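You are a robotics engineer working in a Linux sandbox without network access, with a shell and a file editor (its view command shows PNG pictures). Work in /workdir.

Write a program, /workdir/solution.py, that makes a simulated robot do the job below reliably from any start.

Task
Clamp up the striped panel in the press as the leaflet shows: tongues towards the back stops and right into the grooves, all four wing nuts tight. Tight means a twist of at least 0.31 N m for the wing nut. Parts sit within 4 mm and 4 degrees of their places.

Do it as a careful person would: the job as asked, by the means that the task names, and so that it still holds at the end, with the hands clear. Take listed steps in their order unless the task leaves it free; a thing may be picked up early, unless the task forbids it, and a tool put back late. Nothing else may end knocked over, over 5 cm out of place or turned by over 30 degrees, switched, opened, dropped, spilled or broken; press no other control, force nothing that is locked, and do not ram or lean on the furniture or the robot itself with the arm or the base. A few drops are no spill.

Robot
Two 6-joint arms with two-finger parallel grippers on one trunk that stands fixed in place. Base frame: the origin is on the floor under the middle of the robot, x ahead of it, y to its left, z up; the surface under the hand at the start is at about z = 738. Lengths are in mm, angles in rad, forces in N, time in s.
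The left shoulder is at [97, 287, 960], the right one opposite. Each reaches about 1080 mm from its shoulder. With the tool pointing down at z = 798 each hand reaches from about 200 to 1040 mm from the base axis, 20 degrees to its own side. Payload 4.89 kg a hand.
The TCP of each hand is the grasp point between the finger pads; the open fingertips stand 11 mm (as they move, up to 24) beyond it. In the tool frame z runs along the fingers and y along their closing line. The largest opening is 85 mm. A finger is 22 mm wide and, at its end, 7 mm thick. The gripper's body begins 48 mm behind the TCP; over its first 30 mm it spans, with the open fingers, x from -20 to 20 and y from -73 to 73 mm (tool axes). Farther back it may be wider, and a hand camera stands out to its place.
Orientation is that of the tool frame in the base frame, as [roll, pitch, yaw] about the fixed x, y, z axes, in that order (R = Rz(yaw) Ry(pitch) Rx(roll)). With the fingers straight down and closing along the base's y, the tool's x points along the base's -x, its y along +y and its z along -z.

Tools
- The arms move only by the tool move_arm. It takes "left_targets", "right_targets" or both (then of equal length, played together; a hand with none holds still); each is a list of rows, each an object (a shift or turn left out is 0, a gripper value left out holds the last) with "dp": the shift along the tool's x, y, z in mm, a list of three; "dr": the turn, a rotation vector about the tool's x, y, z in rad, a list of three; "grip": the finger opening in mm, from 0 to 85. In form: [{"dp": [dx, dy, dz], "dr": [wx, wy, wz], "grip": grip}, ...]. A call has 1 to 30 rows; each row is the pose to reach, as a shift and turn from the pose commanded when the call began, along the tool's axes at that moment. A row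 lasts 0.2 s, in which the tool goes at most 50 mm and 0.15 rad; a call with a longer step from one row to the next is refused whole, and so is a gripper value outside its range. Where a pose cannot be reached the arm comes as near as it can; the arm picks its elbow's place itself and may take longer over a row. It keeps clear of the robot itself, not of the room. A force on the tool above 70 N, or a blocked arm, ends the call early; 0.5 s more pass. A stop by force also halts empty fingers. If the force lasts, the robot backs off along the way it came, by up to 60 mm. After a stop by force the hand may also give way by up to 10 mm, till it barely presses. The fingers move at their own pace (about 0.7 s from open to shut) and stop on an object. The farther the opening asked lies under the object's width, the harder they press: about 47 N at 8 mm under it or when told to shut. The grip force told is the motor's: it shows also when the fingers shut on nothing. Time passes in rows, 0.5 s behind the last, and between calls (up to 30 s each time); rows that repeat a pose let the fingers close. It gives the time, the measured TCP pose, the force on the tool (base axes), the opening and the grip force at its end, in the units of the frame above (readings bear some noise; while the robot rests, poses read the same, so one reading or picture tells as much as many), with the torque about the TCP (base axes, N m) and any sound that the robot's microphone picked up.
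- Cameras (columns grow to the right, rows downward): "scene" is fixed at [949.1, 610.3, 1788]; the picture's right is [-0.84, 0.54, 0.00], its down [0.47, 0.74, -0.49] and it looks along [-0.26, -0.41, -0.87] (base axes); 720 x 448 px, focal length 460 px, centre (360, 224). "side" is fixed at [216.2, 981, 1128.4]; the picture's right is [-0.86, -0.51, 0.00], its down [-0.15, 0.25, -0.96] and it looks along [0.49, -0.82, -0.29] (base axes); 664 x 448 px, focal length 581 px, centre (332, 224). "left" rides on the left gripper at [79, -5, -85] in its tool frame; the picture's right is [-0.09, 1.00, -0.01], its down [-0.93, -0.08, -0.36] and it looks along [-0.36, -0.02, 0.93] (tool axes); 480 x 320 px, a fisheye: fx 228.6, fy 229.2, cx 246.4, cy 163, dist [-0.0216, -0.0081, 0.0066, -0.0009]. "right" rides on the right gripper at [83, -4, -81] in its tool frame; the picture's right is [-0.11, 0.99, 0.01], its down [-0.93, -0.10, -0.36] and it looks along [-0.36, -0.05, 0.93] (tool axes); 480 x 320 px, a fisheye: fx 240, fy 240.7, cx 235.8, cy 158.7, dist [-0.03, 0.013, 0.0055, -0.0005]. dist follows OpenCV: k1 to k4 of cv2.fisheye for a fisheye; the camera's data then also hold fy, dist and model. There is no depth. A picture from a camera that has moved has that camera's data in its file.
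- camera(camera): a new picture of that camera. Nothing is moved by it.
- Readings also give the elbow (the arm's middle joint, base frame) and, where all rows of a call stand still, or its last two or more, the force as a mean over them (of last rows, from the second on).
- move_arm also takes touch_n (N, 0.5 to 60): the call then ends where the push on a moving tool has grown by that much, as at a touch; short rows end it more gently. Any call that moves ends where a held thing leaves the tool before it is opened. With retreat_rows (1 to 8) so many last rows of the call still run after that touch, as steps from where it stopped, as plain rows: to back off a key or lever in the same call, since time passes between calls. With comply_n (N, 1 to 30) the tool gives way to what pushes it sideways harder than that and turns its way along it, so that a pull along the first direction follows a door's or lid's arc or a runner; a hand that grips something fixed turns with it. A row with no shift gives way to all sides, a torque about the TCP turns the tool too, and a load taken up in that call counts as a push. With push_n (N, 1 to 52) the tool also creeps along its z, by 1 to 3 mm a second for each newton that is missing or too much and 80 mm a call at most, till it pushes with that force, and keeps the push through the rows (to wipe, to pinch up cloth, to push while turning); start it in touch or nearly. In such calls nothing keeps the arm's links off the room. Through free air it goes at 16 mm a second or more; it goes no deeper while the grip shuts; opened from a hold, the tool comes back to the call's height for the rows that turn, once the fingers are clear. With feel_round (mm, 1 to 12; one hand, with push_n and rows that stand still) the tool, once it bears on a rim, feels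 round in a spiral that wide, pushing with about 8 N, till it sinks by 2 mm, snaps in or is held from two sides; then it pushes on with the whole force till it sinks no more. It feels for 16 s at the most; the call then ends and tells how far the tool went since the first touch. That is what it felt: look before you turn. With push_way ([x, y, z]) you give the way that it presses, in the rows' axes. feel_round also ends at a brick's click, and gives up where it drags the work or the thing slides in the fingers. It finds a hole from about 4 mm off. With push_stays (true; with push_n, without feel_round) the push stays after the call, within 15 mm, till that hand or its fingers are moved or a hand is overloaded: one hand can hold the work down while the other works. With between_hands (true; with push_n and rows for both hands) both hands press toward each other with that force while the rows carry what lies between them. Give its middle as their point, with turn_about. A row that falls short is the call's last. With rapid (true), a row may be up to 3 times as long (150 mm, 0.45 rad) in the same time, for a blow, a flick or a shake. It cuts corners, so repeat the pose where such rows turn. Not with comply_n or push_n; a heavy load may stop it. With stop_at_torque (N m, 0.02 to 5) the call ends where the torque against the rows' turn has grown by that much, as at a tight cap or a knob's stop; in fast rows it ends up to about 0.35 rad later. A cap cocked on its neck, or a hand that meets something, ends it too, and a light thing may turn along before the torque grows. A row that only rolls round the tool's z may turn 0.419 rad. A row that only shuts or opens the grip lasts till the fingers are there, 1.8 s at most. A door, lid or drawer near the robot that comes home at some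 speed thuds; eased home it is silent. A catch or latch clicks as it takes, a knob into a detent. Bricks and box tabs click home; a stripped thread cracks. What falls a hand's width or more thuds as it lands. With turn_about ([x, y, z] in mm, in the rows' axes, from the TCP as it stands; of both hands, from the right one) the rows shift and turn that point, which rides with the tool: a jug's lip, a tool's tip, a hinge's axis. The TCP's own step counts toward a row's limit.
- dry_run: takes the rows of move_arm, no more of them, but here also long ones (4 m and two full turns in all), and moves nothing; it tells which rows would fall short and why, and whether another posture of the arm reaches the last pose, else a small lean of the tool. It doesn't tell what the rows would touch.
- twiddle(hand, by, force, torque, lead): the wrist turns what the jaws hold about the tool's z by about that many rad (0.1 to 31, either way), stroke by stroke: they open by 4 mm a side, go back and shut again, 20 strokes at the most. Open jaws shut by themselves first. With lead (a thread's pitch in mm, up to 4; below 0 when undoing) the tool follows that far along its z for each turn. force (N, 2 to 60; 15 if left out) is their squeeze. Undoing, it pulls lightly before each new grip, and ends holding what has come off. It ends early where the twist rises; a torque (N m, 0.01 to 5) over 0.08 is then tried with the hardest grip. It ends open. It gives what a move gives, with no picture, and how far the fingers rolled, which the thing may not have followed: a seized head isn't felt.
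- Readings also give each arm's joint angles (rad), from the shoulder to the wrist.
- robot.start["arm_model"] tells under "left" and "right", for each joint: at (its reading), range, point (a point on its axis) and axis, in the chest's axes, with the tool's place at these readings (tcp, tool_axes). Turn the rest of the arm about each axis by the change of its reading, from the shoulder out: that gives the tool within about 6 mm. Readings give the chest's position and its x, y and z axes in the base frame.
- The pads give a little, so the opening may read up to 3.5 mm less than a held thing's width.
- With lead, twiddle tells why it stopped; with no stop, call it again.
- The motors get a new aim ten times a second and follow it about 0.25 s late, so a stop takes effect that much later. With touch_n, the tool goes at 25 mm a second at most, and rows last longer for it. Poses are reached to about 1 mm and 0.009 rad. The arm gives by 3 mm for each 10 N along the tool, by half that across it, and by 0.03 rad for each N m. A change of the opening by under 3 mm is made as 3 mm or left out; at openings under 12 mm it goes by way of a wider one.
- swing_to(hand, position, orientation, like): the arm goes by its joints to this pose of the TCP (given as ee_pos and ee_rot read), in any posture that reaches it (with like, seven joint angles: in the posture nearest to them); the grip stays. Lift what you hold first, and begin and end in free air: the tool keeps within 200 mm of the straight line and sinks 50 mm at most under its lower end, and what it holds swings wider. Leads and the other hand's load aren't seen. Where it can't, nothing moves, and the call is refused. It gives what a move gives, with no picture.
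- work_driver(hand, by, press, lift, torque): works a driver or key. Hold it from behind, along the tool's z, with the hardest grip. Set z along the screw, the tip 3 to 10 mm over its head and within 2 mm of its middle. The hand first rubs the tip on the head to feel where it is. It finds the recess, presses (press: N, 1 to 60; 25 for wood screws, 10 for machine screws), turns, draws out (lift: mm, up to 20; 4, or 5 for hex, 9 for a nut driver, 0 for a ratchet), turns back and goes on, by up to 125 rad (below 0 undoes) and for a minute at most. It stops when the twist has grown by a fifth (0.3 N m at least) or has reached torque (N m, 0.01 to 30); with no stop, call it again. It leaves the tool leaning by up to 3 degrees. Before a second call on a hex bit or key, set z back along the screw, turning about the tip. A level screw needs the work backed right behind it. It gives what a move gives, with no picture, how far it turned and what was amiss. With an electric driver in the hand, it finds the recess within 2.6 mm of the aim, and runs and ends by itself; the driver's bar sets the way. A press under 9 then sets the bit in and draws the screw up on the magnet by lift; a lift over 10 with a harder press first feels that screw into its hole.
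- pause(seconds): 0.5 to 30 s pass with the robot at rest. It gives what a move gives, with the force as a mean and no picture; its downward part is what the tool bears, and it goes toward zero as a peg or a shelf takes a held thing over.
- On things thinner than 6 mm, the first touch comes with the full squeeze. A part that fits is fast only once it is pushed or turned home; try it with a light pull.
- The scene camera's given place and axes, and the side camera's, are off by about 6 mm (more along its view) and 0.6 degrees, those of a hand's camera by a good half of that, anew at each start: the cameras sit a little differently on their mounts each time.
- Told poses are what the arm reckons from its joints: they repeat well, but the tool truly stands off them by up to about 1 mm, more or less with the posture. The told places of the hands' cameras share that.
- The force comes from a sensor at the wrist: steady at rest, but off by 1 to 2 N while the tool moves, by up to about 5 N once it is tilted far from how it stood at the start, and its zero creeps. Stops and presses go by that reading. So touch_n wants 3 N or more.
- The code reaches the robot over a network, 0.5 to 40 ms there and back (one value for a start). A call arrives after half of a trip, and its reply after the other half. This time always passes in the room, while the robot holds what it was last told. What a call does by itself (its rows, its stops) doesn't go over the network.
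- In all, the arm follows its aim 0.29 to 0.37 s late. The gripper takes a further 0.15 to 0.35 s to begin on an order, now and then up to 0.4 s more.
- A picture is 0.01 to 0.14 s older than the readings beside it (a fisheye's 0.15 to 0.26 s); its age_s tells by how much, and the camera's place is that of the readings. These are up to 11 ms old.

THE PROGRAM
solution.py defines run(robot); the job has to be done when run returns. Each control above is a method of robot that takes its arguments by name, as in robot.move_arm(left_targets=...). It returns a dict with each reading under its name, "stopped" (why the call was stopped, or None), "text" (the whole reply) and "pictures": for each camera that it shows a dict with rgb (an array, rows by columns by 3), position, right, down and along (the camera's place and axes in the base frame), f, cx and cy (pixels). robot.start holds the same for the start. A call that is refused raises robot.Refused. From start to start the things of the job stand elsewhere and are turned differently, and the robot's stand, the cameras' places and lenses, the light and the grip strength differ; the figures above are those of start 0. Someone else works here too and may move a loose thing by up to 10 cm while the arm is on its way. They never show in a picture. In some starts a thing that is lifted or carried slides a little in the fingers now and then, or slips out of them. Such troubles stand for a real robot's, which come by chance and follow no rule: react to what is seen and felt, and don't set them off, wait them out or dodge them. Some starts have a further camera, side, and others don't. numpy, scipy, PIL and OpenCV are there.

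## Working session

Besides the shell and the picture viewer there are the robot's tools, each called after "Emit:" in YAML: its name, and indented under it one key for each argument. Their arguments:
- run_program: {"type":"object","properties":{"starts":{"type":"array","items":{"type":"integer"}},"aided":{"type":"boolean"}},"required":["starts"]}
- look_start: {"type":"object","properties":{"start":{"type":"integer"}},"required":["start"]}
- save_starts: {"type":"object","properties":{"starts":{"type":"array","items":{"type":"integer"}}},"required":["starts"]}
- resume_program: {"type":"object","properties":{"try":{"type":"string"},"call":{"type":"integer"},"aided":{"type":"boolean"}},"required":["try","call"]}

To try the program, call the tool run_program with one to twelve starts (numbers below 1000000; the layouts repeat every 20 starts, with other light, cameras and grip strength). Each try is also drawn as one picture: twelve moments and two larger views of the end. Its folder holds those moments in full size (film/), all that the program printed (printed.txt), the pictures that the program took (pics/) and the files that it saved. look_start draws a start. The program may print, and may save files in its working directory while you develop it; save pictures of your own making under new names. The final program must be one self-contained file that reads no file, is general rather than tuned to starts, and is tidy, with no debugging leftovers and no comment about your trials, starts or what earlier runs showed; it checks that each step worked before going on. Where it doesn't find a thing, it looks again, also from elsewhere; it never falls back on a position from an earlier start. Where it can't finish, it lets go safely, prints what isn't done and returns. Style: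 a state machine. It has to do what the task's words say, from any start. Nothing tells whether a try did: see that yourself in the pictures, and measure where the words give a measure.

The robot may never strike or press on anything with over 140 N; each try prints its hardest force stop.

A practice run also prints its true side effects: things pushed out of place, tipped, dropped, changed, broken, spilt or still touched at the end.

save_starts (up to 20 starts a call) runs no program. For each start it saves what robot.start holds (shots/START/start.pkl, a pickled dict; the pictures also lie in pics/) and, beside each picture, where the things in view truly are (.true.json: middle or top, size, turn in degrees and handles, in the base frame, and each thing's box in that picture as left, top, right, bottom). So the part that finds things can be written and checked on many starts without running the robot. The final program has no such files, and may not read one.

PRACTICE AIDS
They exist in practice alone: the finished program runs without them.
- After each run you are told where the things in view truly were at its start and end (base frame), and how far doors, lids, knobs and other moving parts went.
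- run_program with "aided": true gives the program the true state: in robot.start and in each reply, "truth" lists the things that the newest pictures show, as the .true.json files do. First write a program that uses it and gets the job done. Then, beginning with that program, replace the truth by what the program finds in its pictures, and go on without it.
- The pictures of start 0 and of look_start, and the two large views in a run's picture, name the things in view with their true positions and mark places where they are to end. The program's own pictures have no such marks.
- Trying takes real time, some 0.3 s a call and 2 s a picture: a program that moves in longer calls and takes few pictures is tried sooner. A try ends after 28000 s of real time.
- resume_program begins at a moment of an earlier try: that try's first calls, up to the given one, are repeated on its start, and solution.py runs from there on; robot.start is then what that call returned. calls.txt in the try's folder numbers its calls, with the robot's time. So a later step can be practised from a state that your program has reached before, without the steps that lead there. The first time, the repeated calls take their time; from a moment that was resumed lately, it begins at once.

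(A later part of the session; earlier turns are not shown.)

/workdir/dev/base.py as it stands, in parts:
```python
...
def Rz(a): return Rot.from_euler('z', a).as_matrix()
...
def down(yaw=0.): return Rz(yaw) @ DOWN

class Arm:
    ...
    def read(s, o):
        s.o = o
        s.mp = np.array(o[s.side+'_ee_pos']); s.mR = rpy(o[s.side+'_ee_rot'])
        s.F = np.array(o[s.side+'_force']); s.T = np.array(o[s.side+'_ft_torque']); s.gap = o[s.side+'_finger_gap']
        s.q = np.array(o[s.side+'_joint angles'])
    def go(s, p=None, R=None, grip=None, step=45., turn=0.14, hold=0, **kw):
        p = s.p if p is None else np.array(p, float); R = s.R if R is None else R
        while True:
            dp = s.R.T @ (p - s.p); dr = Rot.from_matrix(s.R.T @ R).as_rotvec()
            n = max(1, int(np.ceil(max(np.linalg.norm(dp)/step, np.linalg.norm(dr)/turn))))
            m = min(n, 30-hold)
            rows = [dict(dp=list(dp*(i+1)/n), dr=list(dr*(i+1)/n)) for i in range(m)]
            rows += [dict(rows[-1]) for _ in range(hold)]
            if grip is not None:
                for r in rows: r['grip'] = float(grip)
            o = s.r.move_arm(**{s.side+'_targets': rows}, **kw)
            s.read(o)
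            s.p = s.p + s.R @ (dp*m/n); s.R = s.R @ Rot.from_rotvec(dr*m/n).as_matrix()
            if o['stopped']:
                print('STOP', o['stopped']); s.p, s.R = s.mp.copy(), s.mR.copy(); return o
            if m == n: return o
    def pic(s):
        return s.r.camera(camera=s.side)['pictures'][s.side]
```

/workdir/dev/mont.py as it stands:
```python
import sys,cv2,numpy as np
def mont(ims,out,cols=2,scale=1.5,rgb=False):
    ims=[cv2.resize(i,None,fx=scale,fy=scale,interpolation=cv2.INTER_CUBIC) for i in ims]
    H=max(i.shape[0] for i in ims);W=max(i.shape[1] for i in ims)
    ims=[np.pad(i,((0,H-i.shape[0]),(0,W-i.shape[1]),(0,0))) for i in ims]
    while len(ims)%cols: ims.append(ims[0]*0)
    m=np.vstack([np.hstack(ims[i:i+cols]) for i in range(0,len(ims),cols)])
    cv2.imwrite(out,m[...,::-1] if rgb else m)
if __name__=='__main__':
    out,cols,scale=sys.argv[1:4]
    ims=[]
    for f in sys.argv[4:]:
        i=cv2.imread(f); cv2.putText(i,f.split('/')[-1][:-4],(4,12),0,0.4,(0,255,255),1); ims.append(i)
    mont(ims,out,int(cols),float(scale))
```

View /workdir/tmp/a.png

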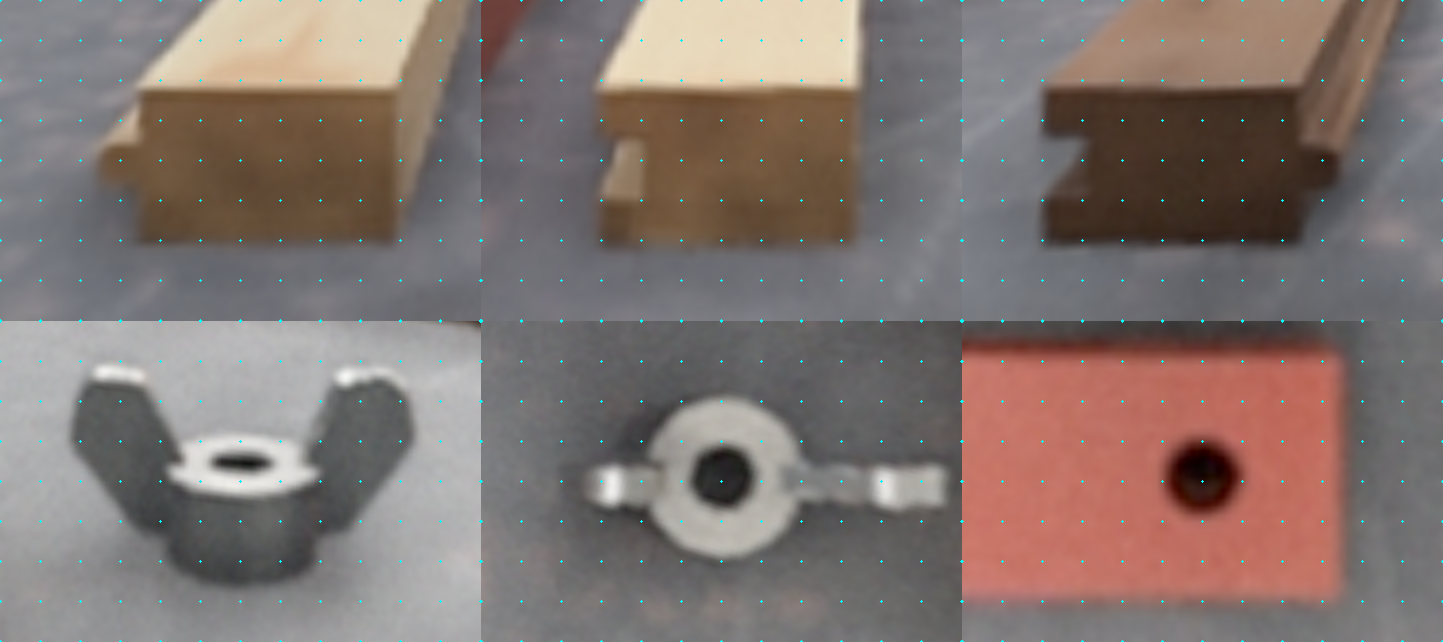

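```bash
cd /workdir
cat > dev/exp.py <<'E'

np.set_printoptions(precision=2,suppress=True,linewidth=200)
KNOWN=('time','left_','right_','chest','right joints','left joints')
def log(A,tag):
    ex=[l for l in A.o['text'].split('\n') if not l.startswith(KNOWN)]
    print(tag,'t',A.o['time'],'p',PR.T@(A.mp-PC),'rot',1e3*Rot.from_matrix(A.mR@A.R.T).as_rotvec(),'F',A.F,'T',A.T,'gap',A.gap,A.o[A.side+'_gripper_force'],A.o['stopped'],ex)
def truth(robot,names=None):
    T=robot.camera(camera='scene')['truth']
    T=T['things'] if isinstance(T,dict) else T
    for t in T:
        if names and any(n in t['name'] for n in names) and np.linalg.norm(np.array(t['centre'])-PC)<190: print('   ',t['name'],PR.T@(np.array(t['centre'])-PC),t['yaw'],t['tilt'])
    return T
PC=np.array([691,3.5,738]); PY=np.radians(0.8); PR=Rz(PY); SC=265/260
def W(x,y,z): return PC+PR@np.array([x,y,z],float)
def stave(robot,A,c,yaw,k):
    y=np.radians(yaw); flip=abs(yaw)>90; ty=y-np.pi*np.sign(y) if flip else y
    A.go([c[0],c[1],860],down(ty),grip=56)
    A.go([c[0],c[1],775]); A.go([c[0],c[1],750],touch_n=5,step=3); log(A,'table')
    A.go([c[0],c[1],738+24],down(ty)); A.go(grip=0,hold=2); log(A,'grip')
    A.go([c[0],c[1],880],hold=2); log(A,'lift')
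    x=(85.8-16-32*k+(2.5 if k else 0))*SC-22; py=PY+(np.pi/2 if flip else -np.pi/2)
    A.go(W(x,-4,140),down(py)); A.go(W(x,-4,35+24+6),step=20,hold=2); log(A,'above')
    A.go(W(x,-4,35+24-5),touch_n=4,step=2); log(A,'down')
    A.go(A.mp+[0,0,1.0],hold=2); log(A,'ease')
    A.go(A.p+PR@[0,10,0],touch_n=5,step=1.5); log(A,'fence')
    A.go(A.p+PR@[0,-.7,0],hold=2); log(A,'ease')
    A.go(grip=46,hold=2); log(A,'open'); truth(robot,['stave'])
    A.go(W(x,0,110),down(py)); A.go(W(x-32,0,110),grip=0,hold=3); A.go(W(x-32,0,35+24),touch_n=5); log(A,'behind')
    A.go(W(x+10,0,35+24),touch_n=6,step=2); log(A,'push'); truth(robot,['stave'])
    for i in range(8):
        A.go(A.p+PR@[1,0,0],hold=2); log(A,'push+')
        if abs(A.F[0])>45: break
    A.go(W(x-15,0,35+24),down(py)); truth(robot,['stave'])
    A.go(W(x-15,0,150)); A.pic()
E
cat dev/base.py dev/exp.py > solution.py; cat >> solution.py <<'E'
def run(robot):
    L, R = Arm(robot,'left'), Arm(robot,'right')
    R.go([500,-450,1050])
    for i in range(5):
        R.go(R.p+[.2,.2,.2],Rz(.002)@R.R,hold=2); print(R.mp-R.p,1e3*Rot.from_matrix(R.mR@R.R.T).as_rotvec())
    stave(robot,L,[692,204],175,0)
    stave(robot,L,[732,463],164,1)
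    stave(robot,L,[783,538],-24,2)
    L.go([500,450,1050],down(0))
    stave(robot,R,[534,-286],-4,3)
    R.go([500,-450,1050],down(0))
    stave(robot,L,[634,355],-11,4)
    L.go([500,450,1050],down(0))
E
```

```text
(no output)
```

Emit:
run_program:
  starts: [0]
  aided: true

```text
start 0: the program ran to its end; ended at 237 s after 164 calls; force stops 0; side effects: none; picture: runs/005_start0/film.png
truly, at the start (base frame, mm): grooved pine stave middle [692.0, 204.0, 748.0], turned 175.0 degrees; walnut stave middle [534.0, -286.0, 748.0], turned -4.0 degrees; middle pine stave middle [783.0, 538.0, 748.0], turned -24.0 degrees; walnut stave middle [732.0, 463.0, 748.0], turned 164.0 degrees; tongued pine stave middle [634.0, 355.0, 748.0], turned -11.0 degrees; red clamp bar middle [644.0, -177.0, 749.0], turned -7.0 degrees; red clamp bar middle [671.0, 272.0, 749.0], turned 179.0 degrees; wing nut middle [728.0, -245.0, 749.0], turned 10.0 degrees; wing nut middle [859.0, -242.0, 749.0], turned -13.0 degrees; wing nut middle [567.0, -435.0, 749.0], turned 44.0 degrees; wing nut middle [793.0, -541.0, 749.0], turned 90.0 degrees
truly, at the end (base frame, mm): grooved pine stave middle [762.0, 5.0, 785.0], turned -89.0 degrees; walnut stave middle [666.0, 3.0, 785.0], turned -89.0 degrees; middle pine stave middle [699.0, 3.0, 785.0], turned -89.0 degrees; walnut stave middle [732.0, 4.0, 785.0], turned -89.0 degrees; tongued pine stave middle [634.0, 2.0, 785.0], turned -89.0 degrees; red clamp bar middle [644.0, -177.0, 749.0], turned -7.0 degrees; red clamp bar middle [671.0, 272.0, 749.0], turned 179.0 degrees; wing nut middle [728.0, -245.0, 749.0], turned 10.0 degrees; wing nut middle [859.0, -242.0, 749.0], turned -13.0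 degrees; wing nut middle [567.0, -435.0, 749.0], turned 44.0 degrees; wing nut middle [793.0, -541.0, 749.0], turned 90.0 degrees
01] gap 46.5 0.1 None []
    grooved pine stave [71.01  0.51 47.  ] -89.0 0
    walnut stave [-25.    -0.15  47.  ] -89.0 0
    middle pine stave [ 7.99 -0.61 47.  ] -89.0 0
    walnut stave [41.   -0.07 47.  ] -89.0 0
    tongued pine stave [-77.01  -0.42  47.  ] -89.0 0
behind t 219.2 p [-110.91    0.25   58.8 ] rot [-1.98 -1.62 -1.76] F [ 0.  -0.2  0.1] T [ 0.02 -0.01  0.01] gap 0.0 38.1 None []
STOP stopped in row 13 (left hand): the force on the tool changed by as much as was asked; the commanded pose now lies on the row's line, as far along as the tool got
push t 222.4 p [-88.3    0.33  59.3 ] rot [0. 0. 0.] F [-0.9  0.2  0.2] T [-0.02 -0.02  0.01] gap 0.0 37.8 stopped in row 13 (left hand): the force on the tool changed by as much as was asked; the commanded pose now lies on the row's line, as far along as the tool got ["stopped in row 13 (left hand): the force on the tool changed by as much as was asked; the commanded pose now lies on the row's line, as far along as the tool got"]
    grooved pine stave [71.01  0.51 47.  ] -89.0 0
    walnut stave [-25.    -0.15  47.  ] -89.0 0
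    middle pine stave [ 7.99 -0.61 47.  ] -89.0 0
    walnut stave [41.   -0.07 47.  ] -89.0 0
    tongued pine stave [-57.    0.3  47. ] -89.0 0
push+ t 223.7 p [-88.21   0.23  59.3 ] rot [0. 0. 2.] F [-3.2  1.6  0.9] T [ 0.   -0.02  0.03] gap 0.0 37.8 None []
push+ t 224.9 p [-88.21   0.13  59.3 ] rot [-0.01  1.   -0.  ] F [-7.   1.4  1.8] T [0.01 0.02 0.03] gap 0.0 36.9 None []
push+ t 226.1 p [-88.11   0.13  59.3 ] rot [-0.08  7.18 -2.01] F [-11.5   1.3   2.9] T [-0.01 -0.02  0.02] gap 0.0 37.5 None []
push+ t 227.3 p [-88.11   0.13  59.3 ] rot [-0.08  7.18 -2.01] F [-11.4   1.1   2.7] T [ 0.01 -0.02  0.02] gap 0.0 37.6 None []
push+ t 228.6 p [-88.11   0.13  59.4 ] rot [ 1.91  8.21 -2.01] F [-15.3   0.5   3.4] T [ 0.04 -0.02  0.02] gap 0.0 37.9 None []
push+ t 229.8 p [-88.11   0.03  59.4 ] rot [ 1.91  8.21 -2.01] F [-17.9   2.6   4.3] T [-0.01 -0.02  0.04] gap 0.0 37.7 None []
push+ t 231.0 p [-88.01   0.03  59.4 ] rot [ 1.89 10.21 -2.01] F [-21.6   2.3   5.4] T [-0.01 -0.01  0.03] gap 0.0 37.5 None []
push+ t 232.2 p [-88.01   0.03  59.4 ] rot [ 1.89 10.21 -2.01] F [-21.5   2.1   5.2] T [0.02 0.   0.04] gap 0.0 37.9 None []
    grooved pine stave [71.01  0.51 47.  ] -89.0 0
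    walnut stave [-25.    -0.15  47.  ] -89.0 0
    middle pine stave [ 7.99 -0.61 47.  ] -89.0 0
    walnut stave [41.   -0.07 47.  ] -89.0 0
    tongued pine stave [-57.02  -0.7   47.  ] -89.0 0
```

```bash
cd /workdir; grep -v '^STOP' runs/005_start0/printed.txt | sed 's/stopped in row.*got"/STOPPED/' | head -56 | cut -c1-200
```

```text
[-0.8  0.1 -0.3] [ 0.19  0.   -2.  ]
[-1.  -0.1 -0.5] [ 0.19  0.   -4.  ]
[0.3 0.3 0.2] [1.19 0.01 2.  ]
[ 0.1  0.1 -0. ] [1.19 0.01 0.  ]
[-0.1 -0.1 -0.2] [ 1.19  0.01 -2.  ]
table t 14.8 p [  3.6  200.57  23.7 ] rot [0. 0. 0.] F [-0.2  0.8  0.9] T [-0.11  0.01 -0.01] gap 56.4 0.0 STOPPED]
grip t 17.5 p [  4.1  200.56  24.5 ] rot [3.75 1.68 1.67] F [0.9 0.1 1.3] T [0.   0.36 0.03] gap 32.7 46.6 None []
lift t 19.1 p [  3.7  200.27 142.  ] rot [3.92 3.67 1.67] F [ 0.1  0.1 -1. ] T [-0.01  0.01  0.  ] gap 32.7 46.5 None []
above t 23.9 p [49.15 -3.99 64.6 ] rot [1.98 1.62 1.84] F [ 0.2 -0.3 -0.7] T [0.05 0.02 0.  ] gap 32.7 46.6 None []
down t 25.4 p [48.94 -4.28 61.1 ] rot [0. 0. 0.] F [0.2 0.  0.4] T [-0.07 -0.03  0.02] gap 32.7 47.1 STOPPED]
ease t 26.6 p [49.34 -4.39 61.9 ] rot [3.97 2.06 0.  ] F [-0.1  0.1 -0.5] T [ 0.   -0.02  0.  ] gap 32.7 46.5 None []
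fence t 28.5 p [49.11  0.71 62.2 ] rot [0. 0. 0.] F [ 0.2 -0.6 -0.2] T [-0.01 -0.02 -0.05] gap 32.7 46.3 STOPPED]
ease t 29.7 p [49.11  0.61 62.2 ] rot [ 2.    0.03 -0.  ] F [ 0.1 -0.6 -0.6] T [ 0.01 -0.02 -0.03] gap 32.7 46.5 None []
open t 31.3 p [49.11  0.61 62.2 ] rot [ 2.    0.03 -0.  ] F [-0.2 -0.2  0.3] T [ 0.03 -0.03  0.01] gap 45.5 0.1 None []
    grooved pine stave [49.   -0.18 47.  ] -89.0 0
behind t 37.0 p [17.11  0.46 58.8 ] rot [-0.01  0.59 -0.17] F [ 0.  -0.1  0.3] T [0.01 0.   0.01] gap 0.0 37.6 None []
push t 40.7 p [42.3   0.01 58.3 ] rot [0. 0. 0.] F [-0.8  0.3  0.1] T [-0.04 -0.08  0.01] gap 0.0 37.9 STOPPED]
    grooved pine stave [71.01  0.51 47.  ] -89.0 0
push+ t 41.9 p [42.3  -0.09 58.5 ] rot [-0.01  1.    0.  ] F [-4.3 -0.5  0.2] T [ 0.03 -0.02  0.04] gap 0.0 37.6 None []
push+ t 43.1 p [42.3  -0.09 58.5 ] rot [-0.01  1.    2.  ] F [-7.4  1.7  1.4] T [ 0.   -0.05  0.06] gap 0.0 37.3 None []
push+ t 44.4 p [42.3  -0.09 58.5 ] rot [-0.04  3.    0.  ] F [-8.5 -0.2  1.6] T [ 0.02 -0.04  0.07] gap 0.0 37.7 None []
push+ t 45.6 p [42.3  -0.09 58.5 ] rot [-0.04  3.    2.  ] F [-11.5   1.8   2.4] T [-0.01 -0.04  0.08] gap 0.0 37.3 None []
push+ t 46.8 p [42.3  -0.09 58.5 ] rot [-0.06  4.    2.  ] F [-15.6   1.6   3.1] T [ 0.01 -0.04  0.09] gap 0.0 37.7 None []
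push+ t 48.0 p [42.3  -0.09 58.5 ] rot [1.91 6.03 2.01] F [-18.9   3.5   3.9] T [ 0.02 -0.09  0.1 ] gap 0.0 37.6 None []
push+ t 49.2 p [42.3  -0.09 58.5 ] rot [1.88 8.03 2.01] F [-22.8   3.6   4.5] T [-0.01 -0.04  0.1 ] gap 0.0 37.7 None []
push+ t 50.4 p [42.3  -0.09 58.5 ] rot [ 1.85 10.03  2.01] F [-27.5   3.4   5.1] T [ 0.03 -0.08  0.12] gap 0.0 38.1 None []
    grooved pine stave [71.01  0.51 47.  ] -89.0 0
table t 61.0 p [ 48.12 459.37  19.  ] rot [0. 0. 0.] F [-0.3 -0.4  1.1] T [ 0.04 -0.02  0.02] gap 56.1 0.0 STOPPED]
grip t 63.6 p [ 47.3  458.28  24.5 ] rot [ 0.98 -2.36 -0.34] F [-0.1  0.3 -0.2] T [-0.04 -0.07 -0.01] gap 37.6 46.6 None []
lift t 65.2 p [ 47.2  458.39 142.2 ] rot [-0.94 -1.81 -0.34] F [ 0.2 -0.2 -1.1] T [ 0.03  0.03 -0.01] gap 37.6 46.8 None []
above t 70.4 p [18.84 -4.76 64.8 ] rot [-0.02  1.59 -2.17] F [ 0.2  0.1 -0.6] T [-0.02  0.02  0.  ] gap 37.6 47.0 None []
down t 71.9 p [19.14 -4.37 61.2 ] rot [0. 0. 0.] F [-0.2  0.3  0.9] T [0.22 0.   0.06] gap 37.6 47.3 STOPPED]
ease t 73.1 p [19.04 -4.47 62.1 ] rot [-4.   -0.05 -0.  ] F [ 0.   0.1 -0.8] T [-0.01 -0.01  0.  ] gap 37.6 47.3 None []
fence t 75.1 p [18.71  0.94 62.  ] rot [0. 0. 0.] F [ 0.  -0.8 -0.7] T [ 0.02 -0.03  0.01] gap 37.6 46.4 STOPPED]
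ease t 76.3 p [18.81  0.94 62.  ] rot [0. 0. 0.] F [ 0.2 -0.6 -0.7] T [0.06 0.02 0.02] gap 37.6 46.9 None []
open t 77.7 p [18.22  1.05 61.8 ] rot [-0.02  2.    0.  ] F [-2.7  0.   0. ] T [0.03 0.   0.04] gap 46.5 0.0 None []
    grooved pine stave [71.01  0.51 47.  ] -89.0 0
    walnut stave [19.01  0.23 47.  ] -89.0 0
behind t 83.7 p [-12.8   -0.02  58.4 ] rot [-2.01  0.38 -2.17] F [0.4 0.3 0.4] T [-0.02  0.07  0.02] gap 0.0 37.4 None []
push t 87.0 p [ 9.6  -0.23 58.5 ] rot [0. 0. 0.] F [ 0.   0.3 -0.1] T [-0.03  0.04  0.  ] gap 0.0 37.3 STOPPED]
    grooved pine stave [71.01  0.51 47.  ] -89.0 0
    walnut stave [41.   -0.07 47.  ] -89.0 0
push+ t 88.2 p [ 9.6  -0.03 58.6 ] rot [-0.02  1.19  2.  ] F [-4.4  0.4  0.9] T [0.   0.04 0.03] gap 0.0 37.6 None []
push+ t 89.4 p [ 9.6  -0.03 58.6 ] rot [1.98 1.21 2.  ] F [-7.1  1.6  1.2] T [-0.03  0.05  0.07] gap 0.0 38.2 None []
push+ t 90.7 p [ 9.6  -0.03 58.6 ] rot [1.96 3.21 2.  ] F [-8.3 -0.4  1.5] T [0.01 0.04 0.05] gap 0.0 37.8 None []
push+ t 91.9 p [ 9.6  -0.03 58.6 ] rot [1.96 3.21 2.  ] F [-11.3   1.6   1.9] T [-0.03  0.02  0.1 ] gap 0.0 37.7 None []
push+ t 93.1 p [ 9.6  -0.13 58.6 ] rot [1.95 4.21 2.  ] F [-15.3   1.4   3. ] T [-0.01  0.05  0.12] gap 0.0 37.6 None []
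push+ t 94.3 p [ 9.7  -0.14 58.6 ] rot [1.91 7.21 1.99] F [-18.4   3.3   3.7] T [-0.03  0.02  0.12] gap 0.0 37.3 None []
push+ t 95.5 p [ 9.7  -0.14 58.6 ] rot [1.88 9.21 1.99] F [-22.2   3.1   4.5] T [0.01 0.08 0.13] gap 0.0 37.6 None []
push+ t 96.7 p [ 9.7  -0.14 58.6 ] rot [ 1.87 10.21  1.99] F [-26.8   3.5   5.2] T [-0.05  0.02  0.16] gap 0.0 37.8 None []
    grooved pine stave [71.01  0.51 47.  ] -89.0 0
    walnut stave [41.   -0.07 47.  ] -89.0 0
table t 107.6 p [ 97.67 534.39  19.1 ] rot [0. 0. 0.] F [0.  0.6 1.2] T [-0.07  0.04  0.01] gap 56.4 0.3 STOPPED]
grip t 110.3 p [ 99.55 532.66  24.  ] rot [ 3.28 -1.46 -1.71] F [-0.6 -0.5  2.3] T [0.12 0.17 0.05] gap 37.6 46.5 None []
lift t 111.9 p [ 99.44 532.36 141.6 ] rot [ 4.1   0.36 -1.72] F [-0.3  0.1 -0.9] T [-0.01 -0.03  0.  ] gap 37.6 47.2 None []
above t 117.2 p [-15.76  -4.38  63.6 ] rot [ 3.98  1.64 -1.76] F [ 0.1  0.2 -0.8] T [-0.01  0.02  0.02] gap 37.6 46.8 None []
```

```bash
cd /workdir
tail -3 runs/005_start0/calls.txt | cut -c1-200
cat >> dev/exp.py <<'E'
def exact(A,p,R,tol=.35):
    for i in range(5):
        e=p-A.mp; r=Rot.from_matrix(R@A.mR.T).as_rotvec()
        if np.linalg.norm(e[:2])<tol and abs(r[2])<.0035: break
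        A.go(A.p+.6*e,Rot.from_rotvec(.6*r).as_matrix()@A.R,hold=1)
def bar(robot,A,c,yaw,side,off=(0,0)):
    y=np.radians(yaw); ty=(y+np.pi/2)%np.pi-np.pi/2
    A.go([c[0],c[1],860],down(ty),grip=46)
    A.go([c[0],c[1],738+27],hold=1); exact(A,np.array([c[0],c[1],738+27]),down(ty)); A.go(grip=0,hold=2); log(A,'grip')
    A.go([c[0],c[1],890],hold=2); log(A,'lift'); A.pic()
    A.go(W(off[0],off[1]+side*80*SC,150),down(PY)); p=W(off[0],off[1]+side*80*SC,85*SC+27+5); A.go(p,hold=2); exact(A,p,down(PY)); log(A,'above'); A.pic()
    A.go(A.p-[0,0,15],touch_n=5,step=1.5); log(A,'down')
    if not A.o['stopped']: A.go(A.p-[0,0,35],touch_n=8,step=3); log(A,'down')
    A.pic(); truth(robot,['bar'])
    if A.mp[2]<738+54*SC+27+3:
        A.go(grip=50,hold=1); A.go(A.p+[0,0,80]); truth(robot,['bar'])
        return True
E
cat dev/base.py dev/exp.py > solution.py; cat >> solution.py <<'E'
def run(robot):
    L, R = Arm(robot,'left'), Arm(robot,'right')
    if not bar(robot,L,[671,272],179,1): return
    L.go([500,450,1050],down(0))
    if not bar(robot,R,[644,-177],-7,-1): return
    R.go([600,-250,950],down(0))
E
```

```text
162 234.2 s move_arm
163 234.2 s camera
164 237.4 s move_arm
```

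Emit:
resume_program:
  try: "005_start0"
  call: 164
  aided: true

```text
start 0: the program ran to its end; ended at 291 s after 41 calls; force stops 0; side effects: pp bar1 is still touched; picture: runs/006_start0/film.png
truly, at the start (base frame, mm): grooved pine stave middle [692.0, 204.0, 748.0], turned 175.0 degrees; walnut stave middle [534.0, -286.0, 748.0], turned -4.0 degrees; middle pine stave middle [783.0, 538.0, 748.0], turned -24.0 degrees; walnut stave middle [732.0, 463.0, 748.0], turned 164.0 degrees; tongued pine stave middle [634.0, 355.0, 748.0], turned -11.0 degrees; red clamp bar middle [644.0, -177.0, 749.0], turned -7.0 degrees; red clamp bar middle [671.0, 272.0, 749.0], turned 179.0 degrees; wing nut middle [728.0, -245.0, 749.0], turned 10.0 degrees; wing nut middle [859.0, -242.0, 749.0], turned -13.0 degrees; wing nut middle [567.0, -435.0, 749.0], turned 44.0 degrees; wing nut middle [793.0, -541.0, 749.0], turned 90.0 degrees
truly, at the end (base frame, mm): grooved pine stave middle [762.0, -1.0, 794.0], turned -92.0 degrees; walnut stave middle [663.0, 2.0, 793.0], turned -91.0 degrees; middle pine stave middle [696.0, 1.0, 793.0], turned -91.0 degrees; walnut stave middle [729.0, 0.0, 793.0], turned -91.0 degrees; tongued pine stave middle [630.0, 4.0, 792.0], turned -91.0 degrees; red clamp bar middle [692.0, -78.0, 809.0], turned 1.0 degrees; red clamp bar middle [683.0, 48.0, 823.0], turned 178.0 degrees; wing nut middle [728.0, -245.0, 749.0], turned 10.0 degrees; wing nut middle [859.0, -242.0, 749.0], turned -13.0 degrees; wing nut middle [567.0, -435.0, 749.0], turned 44.0 degrees; wing nut middle [793.0, -541.0, 749.0], turned 90.0 degrees; panel leaflet middle [1023.0, -51.0, 871.0], turned -92.0 degrees
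grip t 245.7 p [-16.35 268.55  26.7 ] rot [ 6.93 -1.92 -0.41] F [-0.8  0.   6.7] T [0.   1.03 0.02] gap 30.4 46.6 None []
lift t 247.3 p [-16.06 268.25 151.6 ] rot [6.95 0.08 1.58] F [-0.2 -0.1 -1.4] T [ 0.01 -0.03  0.  ] gap 30.4 46.7 None []
above t 257.0 p [  0.43  80.7  118.9 ] rot [ 1.63  0.02 -1.48] F [ 0.3 -0.3 -1.7] T [0.04 0.05 0.01] gap 30.4 46.8 None []
down t 259.6 p [  0.54  81.3  104.  ] rot [1.63 0.02 0.52] F [ 0.1  0.1 -1.2] T [0.04 0.   0.05] gap 30.4 47.3 None []
STOP stopped in row 9 (left hand): the force on the tool changed by as much as was asked; the commanded pose now lies on the row's line, as far along as the tool got
down t 262.0 p [ 0.43 81.2  83.9 ] rot [0. 0. 0.] F [-0.3 -0.6  1.6] T [0.13 0.27 0.  ] gap 30.4 47.0 stopped in row 9 (left hand): the force on the tool changed by as much as was asked; the commanded pose now lies on the row's line, as far along as the tool got ["stopped in row 9 (left hand): the force on the tool changed by as much as was asked; the commanded pose now lies on the row's line, as far along as the tool got"]
    red clamp bar [ -49.52 -179.83   11.  ] -7.0 0
    red clamp bar [ 0.12 80.51 68.  ] -179.0 0
    red clamp bar [ -49.52 -179.83   11.  ] -7.0 0
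    red clamp bar [ 0.12 80.51 68.  ] -179.0 0
grip t 278.8 p [ -48.96 -175.93   26.1 ] rot [ 23.37 -11.13  -7.23] F [ 0.6 -3.8 19.8] T [ 0.74 -0.68 -0.16] gap 30.7 46.8 None []
lift t 281.5 p [ -49.32 -180.13  151.6 ] rot [-0.03  3.    1.77] F [-0.1  0.  -2. ] T [ 0.02  0.02 -0.03] gap 30.7 46.8 None []
above t 285.6 p [ -0.34 -81.6  118.6 ] rot [0.38 2.01 1.63] F [ 0.1 -0.2 -1.8] T [ 0.05  0.04 -0.01] gap 30.7 46.7 None []
down t 288.5 p [  0.06 -81.61 103.8 ] rot [0.38 2.01 1.63] F [-0.2 -0.2 -2.1] T [ 0.05  0.   -0.01] gap 30.7 46.9 None []
STOP stopped in row 9 (right hand): the force on the tool changed by as much as was asked; the commanded pose now lies on the row's line, as far along as the tool got
down t 290.8 p [  0.86 -81.52  86.1 ] rot [0. 0. 0.] F [-0.3  0.2  0.1] T [ 0.03 -0.15  0.01] gap 30.7 46.9 stopped in row 9 (right hand): the force on the tool changed by as much as was asked; the commanded pose now lies on the row's line, as far along as the tool got ["stopped in row 9 (right hand): the force on the tool changed by as much as was asked; the commanded pose now lies on the row's line, as far along as the tool got"]
    red clamp bar [ -0.14 -81.51  71.  ] 1.0 1
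    red clamp bar [-7.38 44.61 85.  ] 178.0 94
```

View /workdir/runs/006_start0/film.png

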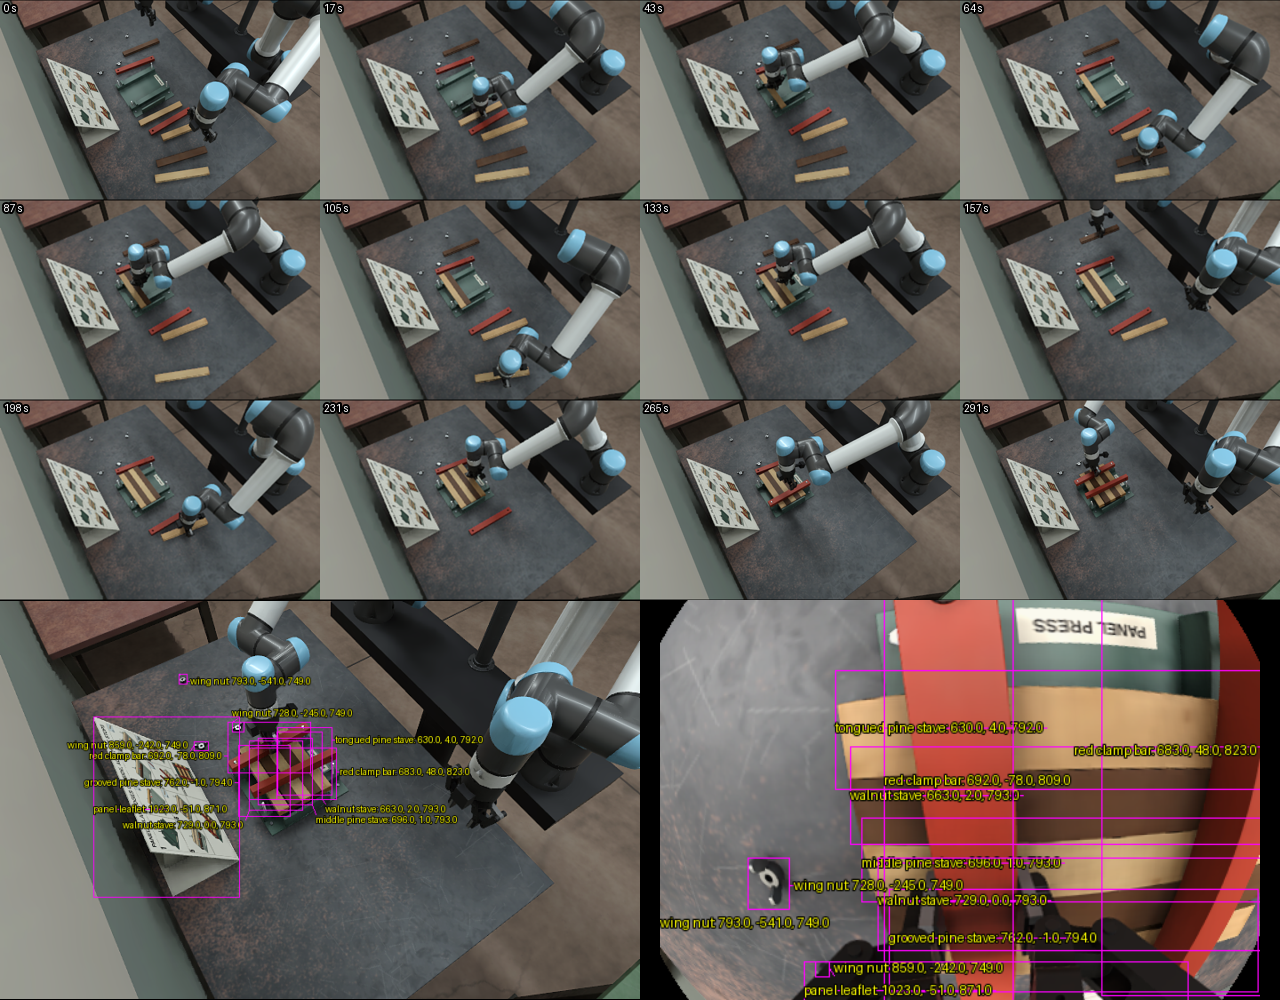

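```bash
cd /workdir; tail -42 runs/006_start0/calls.txt | tr '\n' ';'; ls runs/006_start0/pics/*.png | tail -12 | tr '\n' ' '; python3 dev/mont.py tmp/a.png 3 1 $(ls runs/006_start0/pics/*.png | tail -9 | grep -v scene)
```

```text
164 237.4 s move_arm;165 239.4 s move_arm;166 240.9 s move_arm;167 241.9 s move_arm;168 242.9 s move_arm;169 243.9 s move_arm;170 245.7 s move_arm;171 247.3 s move_arm;172 247.3 s camera;173 249.8 s move_arm;174 251.9 s move_arm;175 252.9 s move_arm;176 253.9 s move_arm;177 254.9 s move_arm;178 255.9 s move_arm;179 257.0 s move_arm;180 257.0 s camera;181 259.6 s move_arm;182 262.0 s move_arm;183 262.0 s camera;184 262.0 s camera;185 263.6 s move_arm;186 264.6 s move_arm;187 264.6 s camera;188 267.3 s move_arm;189 270.5 s move_arm;190 271.9 s move_arm;191 273.0 s move_arm;192 274.0 s move_arm;193 275.0 s move_arm;194 276.0 s move_arm;195 277.0 s move_arm;196 278.8 s move_arm;197 281.5 s move_arm;198 281.5 s camera;199 283.6 s move_arm;200 285.6 s move_arm;201 285.7 s camera;202 288.5 s move_arm;203 290.8 s move_arm;204 290.8 s camera;205 290.9 s camera;runs/006_start0/pics/205_left.png runs/006_start0/pics/214_left.png runs/006_start0/pics/217_left.png runs/006_start0/pics/218_scene.png runs/006_start0/pics/221_scene.png runs/006_start0/pics/233_right.png runs/006_start0/pics/236_right.png runs/006_start0/pics/239_right.png runs/006_start0/pics/240_scene.png 
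```

View /workdir/tmp/a.png

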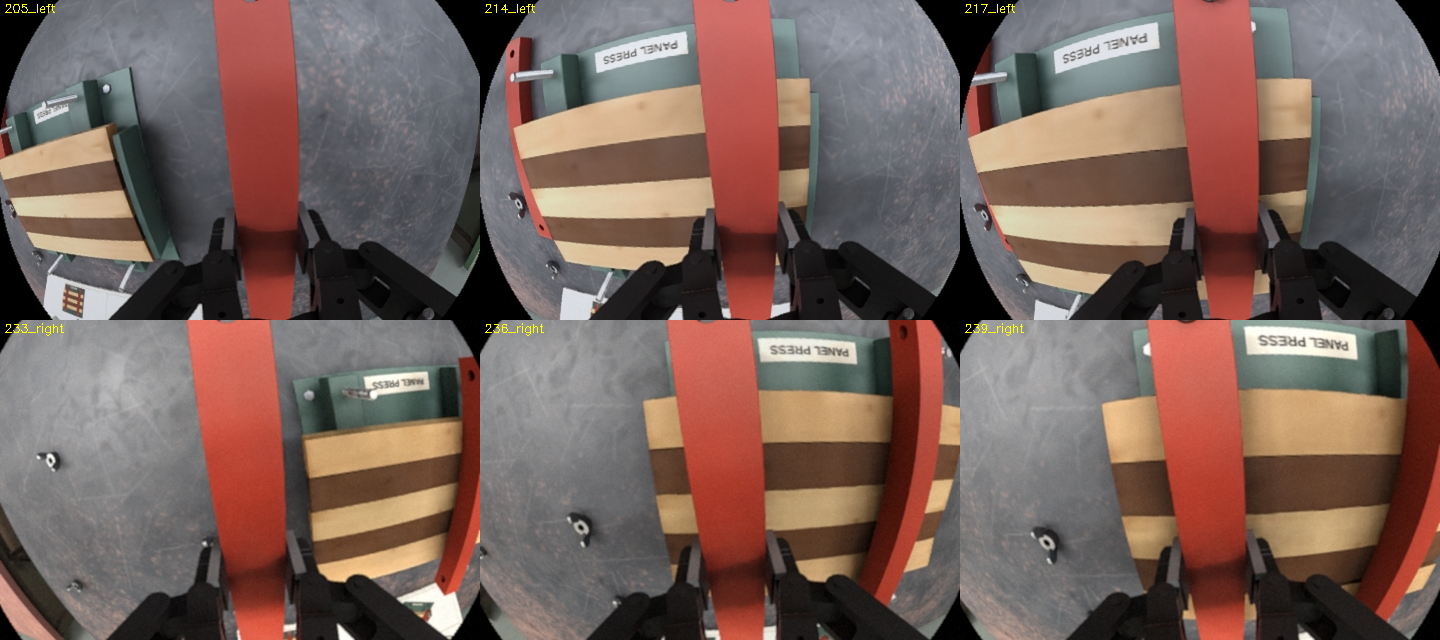

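```bash
cd /workdir
python3 - <<'E'
s=open('dev/exp.py').read()
a,b=s.split('def bar(')
b=b.replace('off=(0,0))','off=(0,0),h=27)').replace('+27','+h')
s=a+'def bar('+b
s=s.replace("A.o['stopped'],ex)","[e[:170] for e in ex])")
open('dev/exp.py','w').write(s)
s=open('dev/base.py').read().replace("print('STOP', o['stopped']); ","")
open('dev/base.py','w').write(s)
E
cat dev/base.py dev/exp.py > solution.py; cat >> solution.py <<'E'
def run(robot):
    L, R = Arm(robot,'left'), Arm(robot,'right')
    if not bar(robot,L,[671,272],179,1,(0,0.7)): return
    L.go([500,450,1050],down(0))
    if not bar(robot,R,[644,-177],-7,-1,(0.8,0),h=36): return
    R.go([600,-250,950],down(0))
    A=R; y=np.radians(44-90); c=np.array([567,-435,738.])
    A.go(c+[0,0,80],down(y),grip=60); A.pic(); A.go(c+[0,0,28]); exact(A,c+[0,0,28],down(y)); A.pic(); A.go(grip=0,hold=1); log(A,'grip')
    A.go(c+[0,0,150],hold=1); log(A,'lift'); A.pic()
    p=W(-112.4*SC,-80*SC,85*SC+28+8)
    A.go(p+[0,0,30],down(1.57)); A.go(p,hold=1); exact(A,p,down(1.57)); log(A,'above'); A.pic()
    A.go(A.p-[0,0,25],touch_n=4,step=1); log(A,'down'); A.pic(); truth(robot,['nut'])
    for i in range(4):
        o=robot.move_arm(right_targets=[dict(dr=[0,0,.2*(k+1)]) for k in range(4)],push_n=5); A.read(o); A.p,A.R=A.mp,A.mR; log(A,'turn'); truth(robot,['nut'])
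    A.go(A.p+[0,0,4],hold=2); log(A,'pull'); A.pic(); truth(robot,['nut'])
E
```

```text
(no output)
```

Emit:
resume_program:
  try: "005_start0"
  call: 164
  aided: true

```text
start 0: the program ran to its end; ended at 324 s after 77 calls; force stops 0; side effects: pp nut3 is still touched; picture: runs/007_start0/film.png
truly, at the start (base frame, mm): grooved pine stave middle [692.0, 204.0, 748.0], turned 175.0 degrees; walnut stave middle [534.0, -286.0, 748.0], turned -4.0 degrees; middle pine stave middle [783.0, 538.0, 748.0], turned -24.0 degrees; walnut stave middle [732.0, 463.0, 748.0], turned 164.0 degrees; tongued pine stave middle [634.0, 355.0, 748.0], turned -11.0 degrees; red clamp bar middle [644.0, -177.0, 749.0], turned -7.0 degrees; red clamp bar middle [671.0, 272.0, 749.0], turned 179.0 degrees; wing nut middle [728.0, -245.0, 749.0], turned 10.0 degrees; wing nut middle [859.0, -242.0, 749.0], turned -13.0 degrees; wing nut middle [567.0, -435.0, 749.0], turned 44.0 degrees; wing nut middle [793.0, -541.0, 749.0], turned 90.0 degrees
truly, at the end (base frame, mm): grooved pine stave middle [762.0, 5.0, 785.0], turned -89.0 degrees; walnut stave middle [666.0, 3.0, 785.0], turned -89.0 degrees; middle pine stave middle [699.0, 3.0, 785.0], turned -89.0 degrees; walnut stave middle [732.0, 4.0, 785.0], turned -89.0 degrees; tongued pine stave middle [634.0, 2.0, 785.0], turned -89.0 degrees; red clamp bar middle [693.0, -78.0, 806.0], turned 1.0 degrees; red clamp bar middle [689.0, 85.0, 806.0], turned -179.0 degrees; wing nut middle [728.0, -245.0, 749.0], turned 10.0 degrees; wing nut middle [859.0, -242.0, 749.0], turned -13.0 degrees; wing nut middle [577.0, -80.0, 834.0], turned -4.0 degrees; wing nut middle [793.0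, -541.0, 749.0], turned 90.0 degrees; panel leaflet middle [1023.0, -51.0, 871.0], turned -92.0 degrees
9 p [  1.16 -81.32  93.5 ] rot [0. 0. 0.] F [ 0.7 -0.3  0.1] T [0.05 0.15 0.01] gap 30.4 46.6 ["stopped in row 10 (right hand): the force on the tool changed by as much as was asked; the commanded pose now lies on the row's line, as far along as the tool got"]
    red clamp bar [  0.86 -81.52  68.  ] 0.0 0
    red clamp bar [-0.86 81.52 68.  ] -179.0 0
    red clamp bar [  0.86 -81.52  68.  ] 1.0 0
    red clamp bar [-0.86 81.52 68.  ] -179.0 0
grip t 304.2 p [-129.81 -437.03   28.8 ] rot [-2.87  1.23  7.04] F [-0.9  0.   2.6] T [ 0.01 -0.02  0.  ] gap 43.2 46.7 []
lift t 305.6 p [-128.12 -437.25  150.7 ] rot [-2.87  1.23  7.04] F [-0.3  0.3 -1.2] T [-0.03 -0.03 -0.02] gap 43.2 46.7 []
above t 314.7 p [-114.65  -81.21  122.6 ] rot [-3.    6.71  0.84] F [ 0.1 -0.2 -0.8] T [ 0.05  0.01 -0.02] gap 43.2 46.9 []
down t 317.2 p [-115.34  -81.    113.8 ] rot [0. 0. 0.] F [-2.   0.7  0. ] T [0.01 0.02 0.  ] gap 43.2 46.9 ["stopped in row 10 (right hand): the force on the tool changed by as much as was asked; the commanded pose now lies on the row's line, as far along as the tool got"]
    walnut stave [-25.    -0.15  47.  ] -89.0 0
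    walnut stave [41.   -0.07 47.  ] -89.0 0
    wing nut [-115.15  -81.9    96.  ] 179.0 0
turn t 318.7 p [-114.94  -81.2   113.7 ] rot [0. 0. 0.] F [-1.7 -0.7  4. ] T [0.01 0.1  0.03] gap 43.2 46.7 []
    walnut stave [-25.    -0.15  47.  ] -89.0 0
    walnut stave [41.   -0.07 47.  ] -89.0 0
    wing nut [-115.15  -81.9    96.  ] 134.0 0
turn t 320.1 p [-114.45  -81.71  113.7 ] rot [0. 0. 0.] F [-2.4 -0.8  4.2] T [0.01 0.1  0.03] gap 43.2 47.4 []
    walnut stave [-25.    -0.15  47.  ] -89.0 0
    walnut stave [41.   -0.07 47.  ] -89.0 0
    wing nut [-115.15  -81.9    96.  ] 88.0 0
turn t 321.6 p [-114.66  -82.11  113.5 ] rot [0. 0. 0.] F [-3.4 -0.9  6.3] T [-0.03  0.11  0.03] gap 43.2 46.5 []
    walnut stave [-25.    -0.15  47.  ] -89.0 0
    walnut stave [41.   -0.07 47.  ] -89.0 0
    wing nut [-115.15  -81.9    96.  ] 42.0 0
turn t 323.0 p [-115.06  -82.4   113.1 ] rot [0. 0. 0.] F [-4.9 -2.7  4. ] T [0.   0.05 0.04] gap 43.2 46.8 []
    walnut stave [-25.    -0.15  47.  ] -89.0 0
    walnut stave [41.   -0.07 47.  ] -89.0 0
    wing nut [-115.15  -81.9    96.  ] -4.0 0
pull t 324.2 p [-115.06  -82.4   113.1 ] rot [-2.    0.11  0.  ] F [-2.4 -1.6 -4.8] T [ 0.02 -0.03  0.03] gap 43.2 46.8 []
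    walnut stave [-25.    -0.15  47.  ] -89.0 0
    walnut stave [41.   -0.07 47.  ] -89.0 0
    wing nut [-115.15  -81.9    96.  ] -4.0 0
```

```bash
cd /workdir; tail -1 runs/007_start0/calls.txt; head -6 runs/007_start0/printed.txt | cut -c1-150;  python3 dev/mont.py tmp/a.png 2 1.6 $(ls runs/007_start0/pics/*right.png | tail -6 | sed -n '1p;2p;4p;6p')
sed -i "s/\['nut'\]/['wing']/" solution.py
cat dev/base.py dev/exp.py > solution.py; cat >> solution.py <<'E'
def run(robot):
    L, R = Arm(robot,'left'), Arm(robot,'right')
    A=R
    A.go(A.p-[0,0,4],hold=1); A.p=A.mp.copy(); print(A.q)
    for i in range(14):
        A.go(grip=54); A.go(R=A.R@Rz(-np.pi/2),turn=.4); A.go(R=A.R@Rz(-np.pi/2),turn=.4); A.go(grip=0); log(A,'regrip')
        o=robot.move_arm(right_targets=[dict(dr=[0,0,np.pi*(k+1)/12]) for k in range(12)],stop_at_torque=0.12); A.read(o); A.R=A.R@Rz(np.pi); log(A,'turn')
        if o['stopped']: break
        A.go(A.p-[0,0,.63])
    A.p,A.R=A.mp,A.mR
    truth(robot,['wing'])
    for i in range(25):
        A.go(R=A.R@Rz(.03),hold=2); log(A,'t %.3f'%A.q[-1])
        if abs(A.T[2])>0.55: break
    truth(robot,['wing'])
    A.go(grip=54); log(A,'open'); truth(robot,['wing'])
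E
```

```text
241 324.3 s camera
grip t 249.7 p [-16.45 268.56  27.  ] rot [ 3.38 -2.08 -0.54] F [-0.1  0.   0.5] T [-0.01 -0.03  0.  ] gap 30.4 46.5 []
lift t 251.3 p [-16.56 268.16 151.  ] rot [ 1.38 -2.04 -0.55] F [ 0.2 -0.2 -1.9] T [0.02 0.04 0.01] gap 30.4 46.8 []
above t 260.9 p [ -0.35  82.71 118.2 ] rot [-0.46 -0.01 -1.68] F [ 0.2 -0.2 -1.5] T [0.02 0.04 0.02] gap 30.4 47.2 []
down t 263.6 p [ -0.05  82.51 103.2 ] rot [-0.46 -0.01 -1.68] F [-0.3  0.  -1. ] T [ 0.   -0.03  0.02] gap 30.4 47.2 []
down t 266.1 p [-0.34 82.91 84.1 ] rot [0. 0. 0.] F [ 0.4 -0.4 -0.4] T [ 0.07 -0.03  0.02] gap 30.4 46.4 ["stopped in row 10 (left hand): the force on
    red clamp bar [ -49.52 -179.83   11.  ] -7.0 0
```

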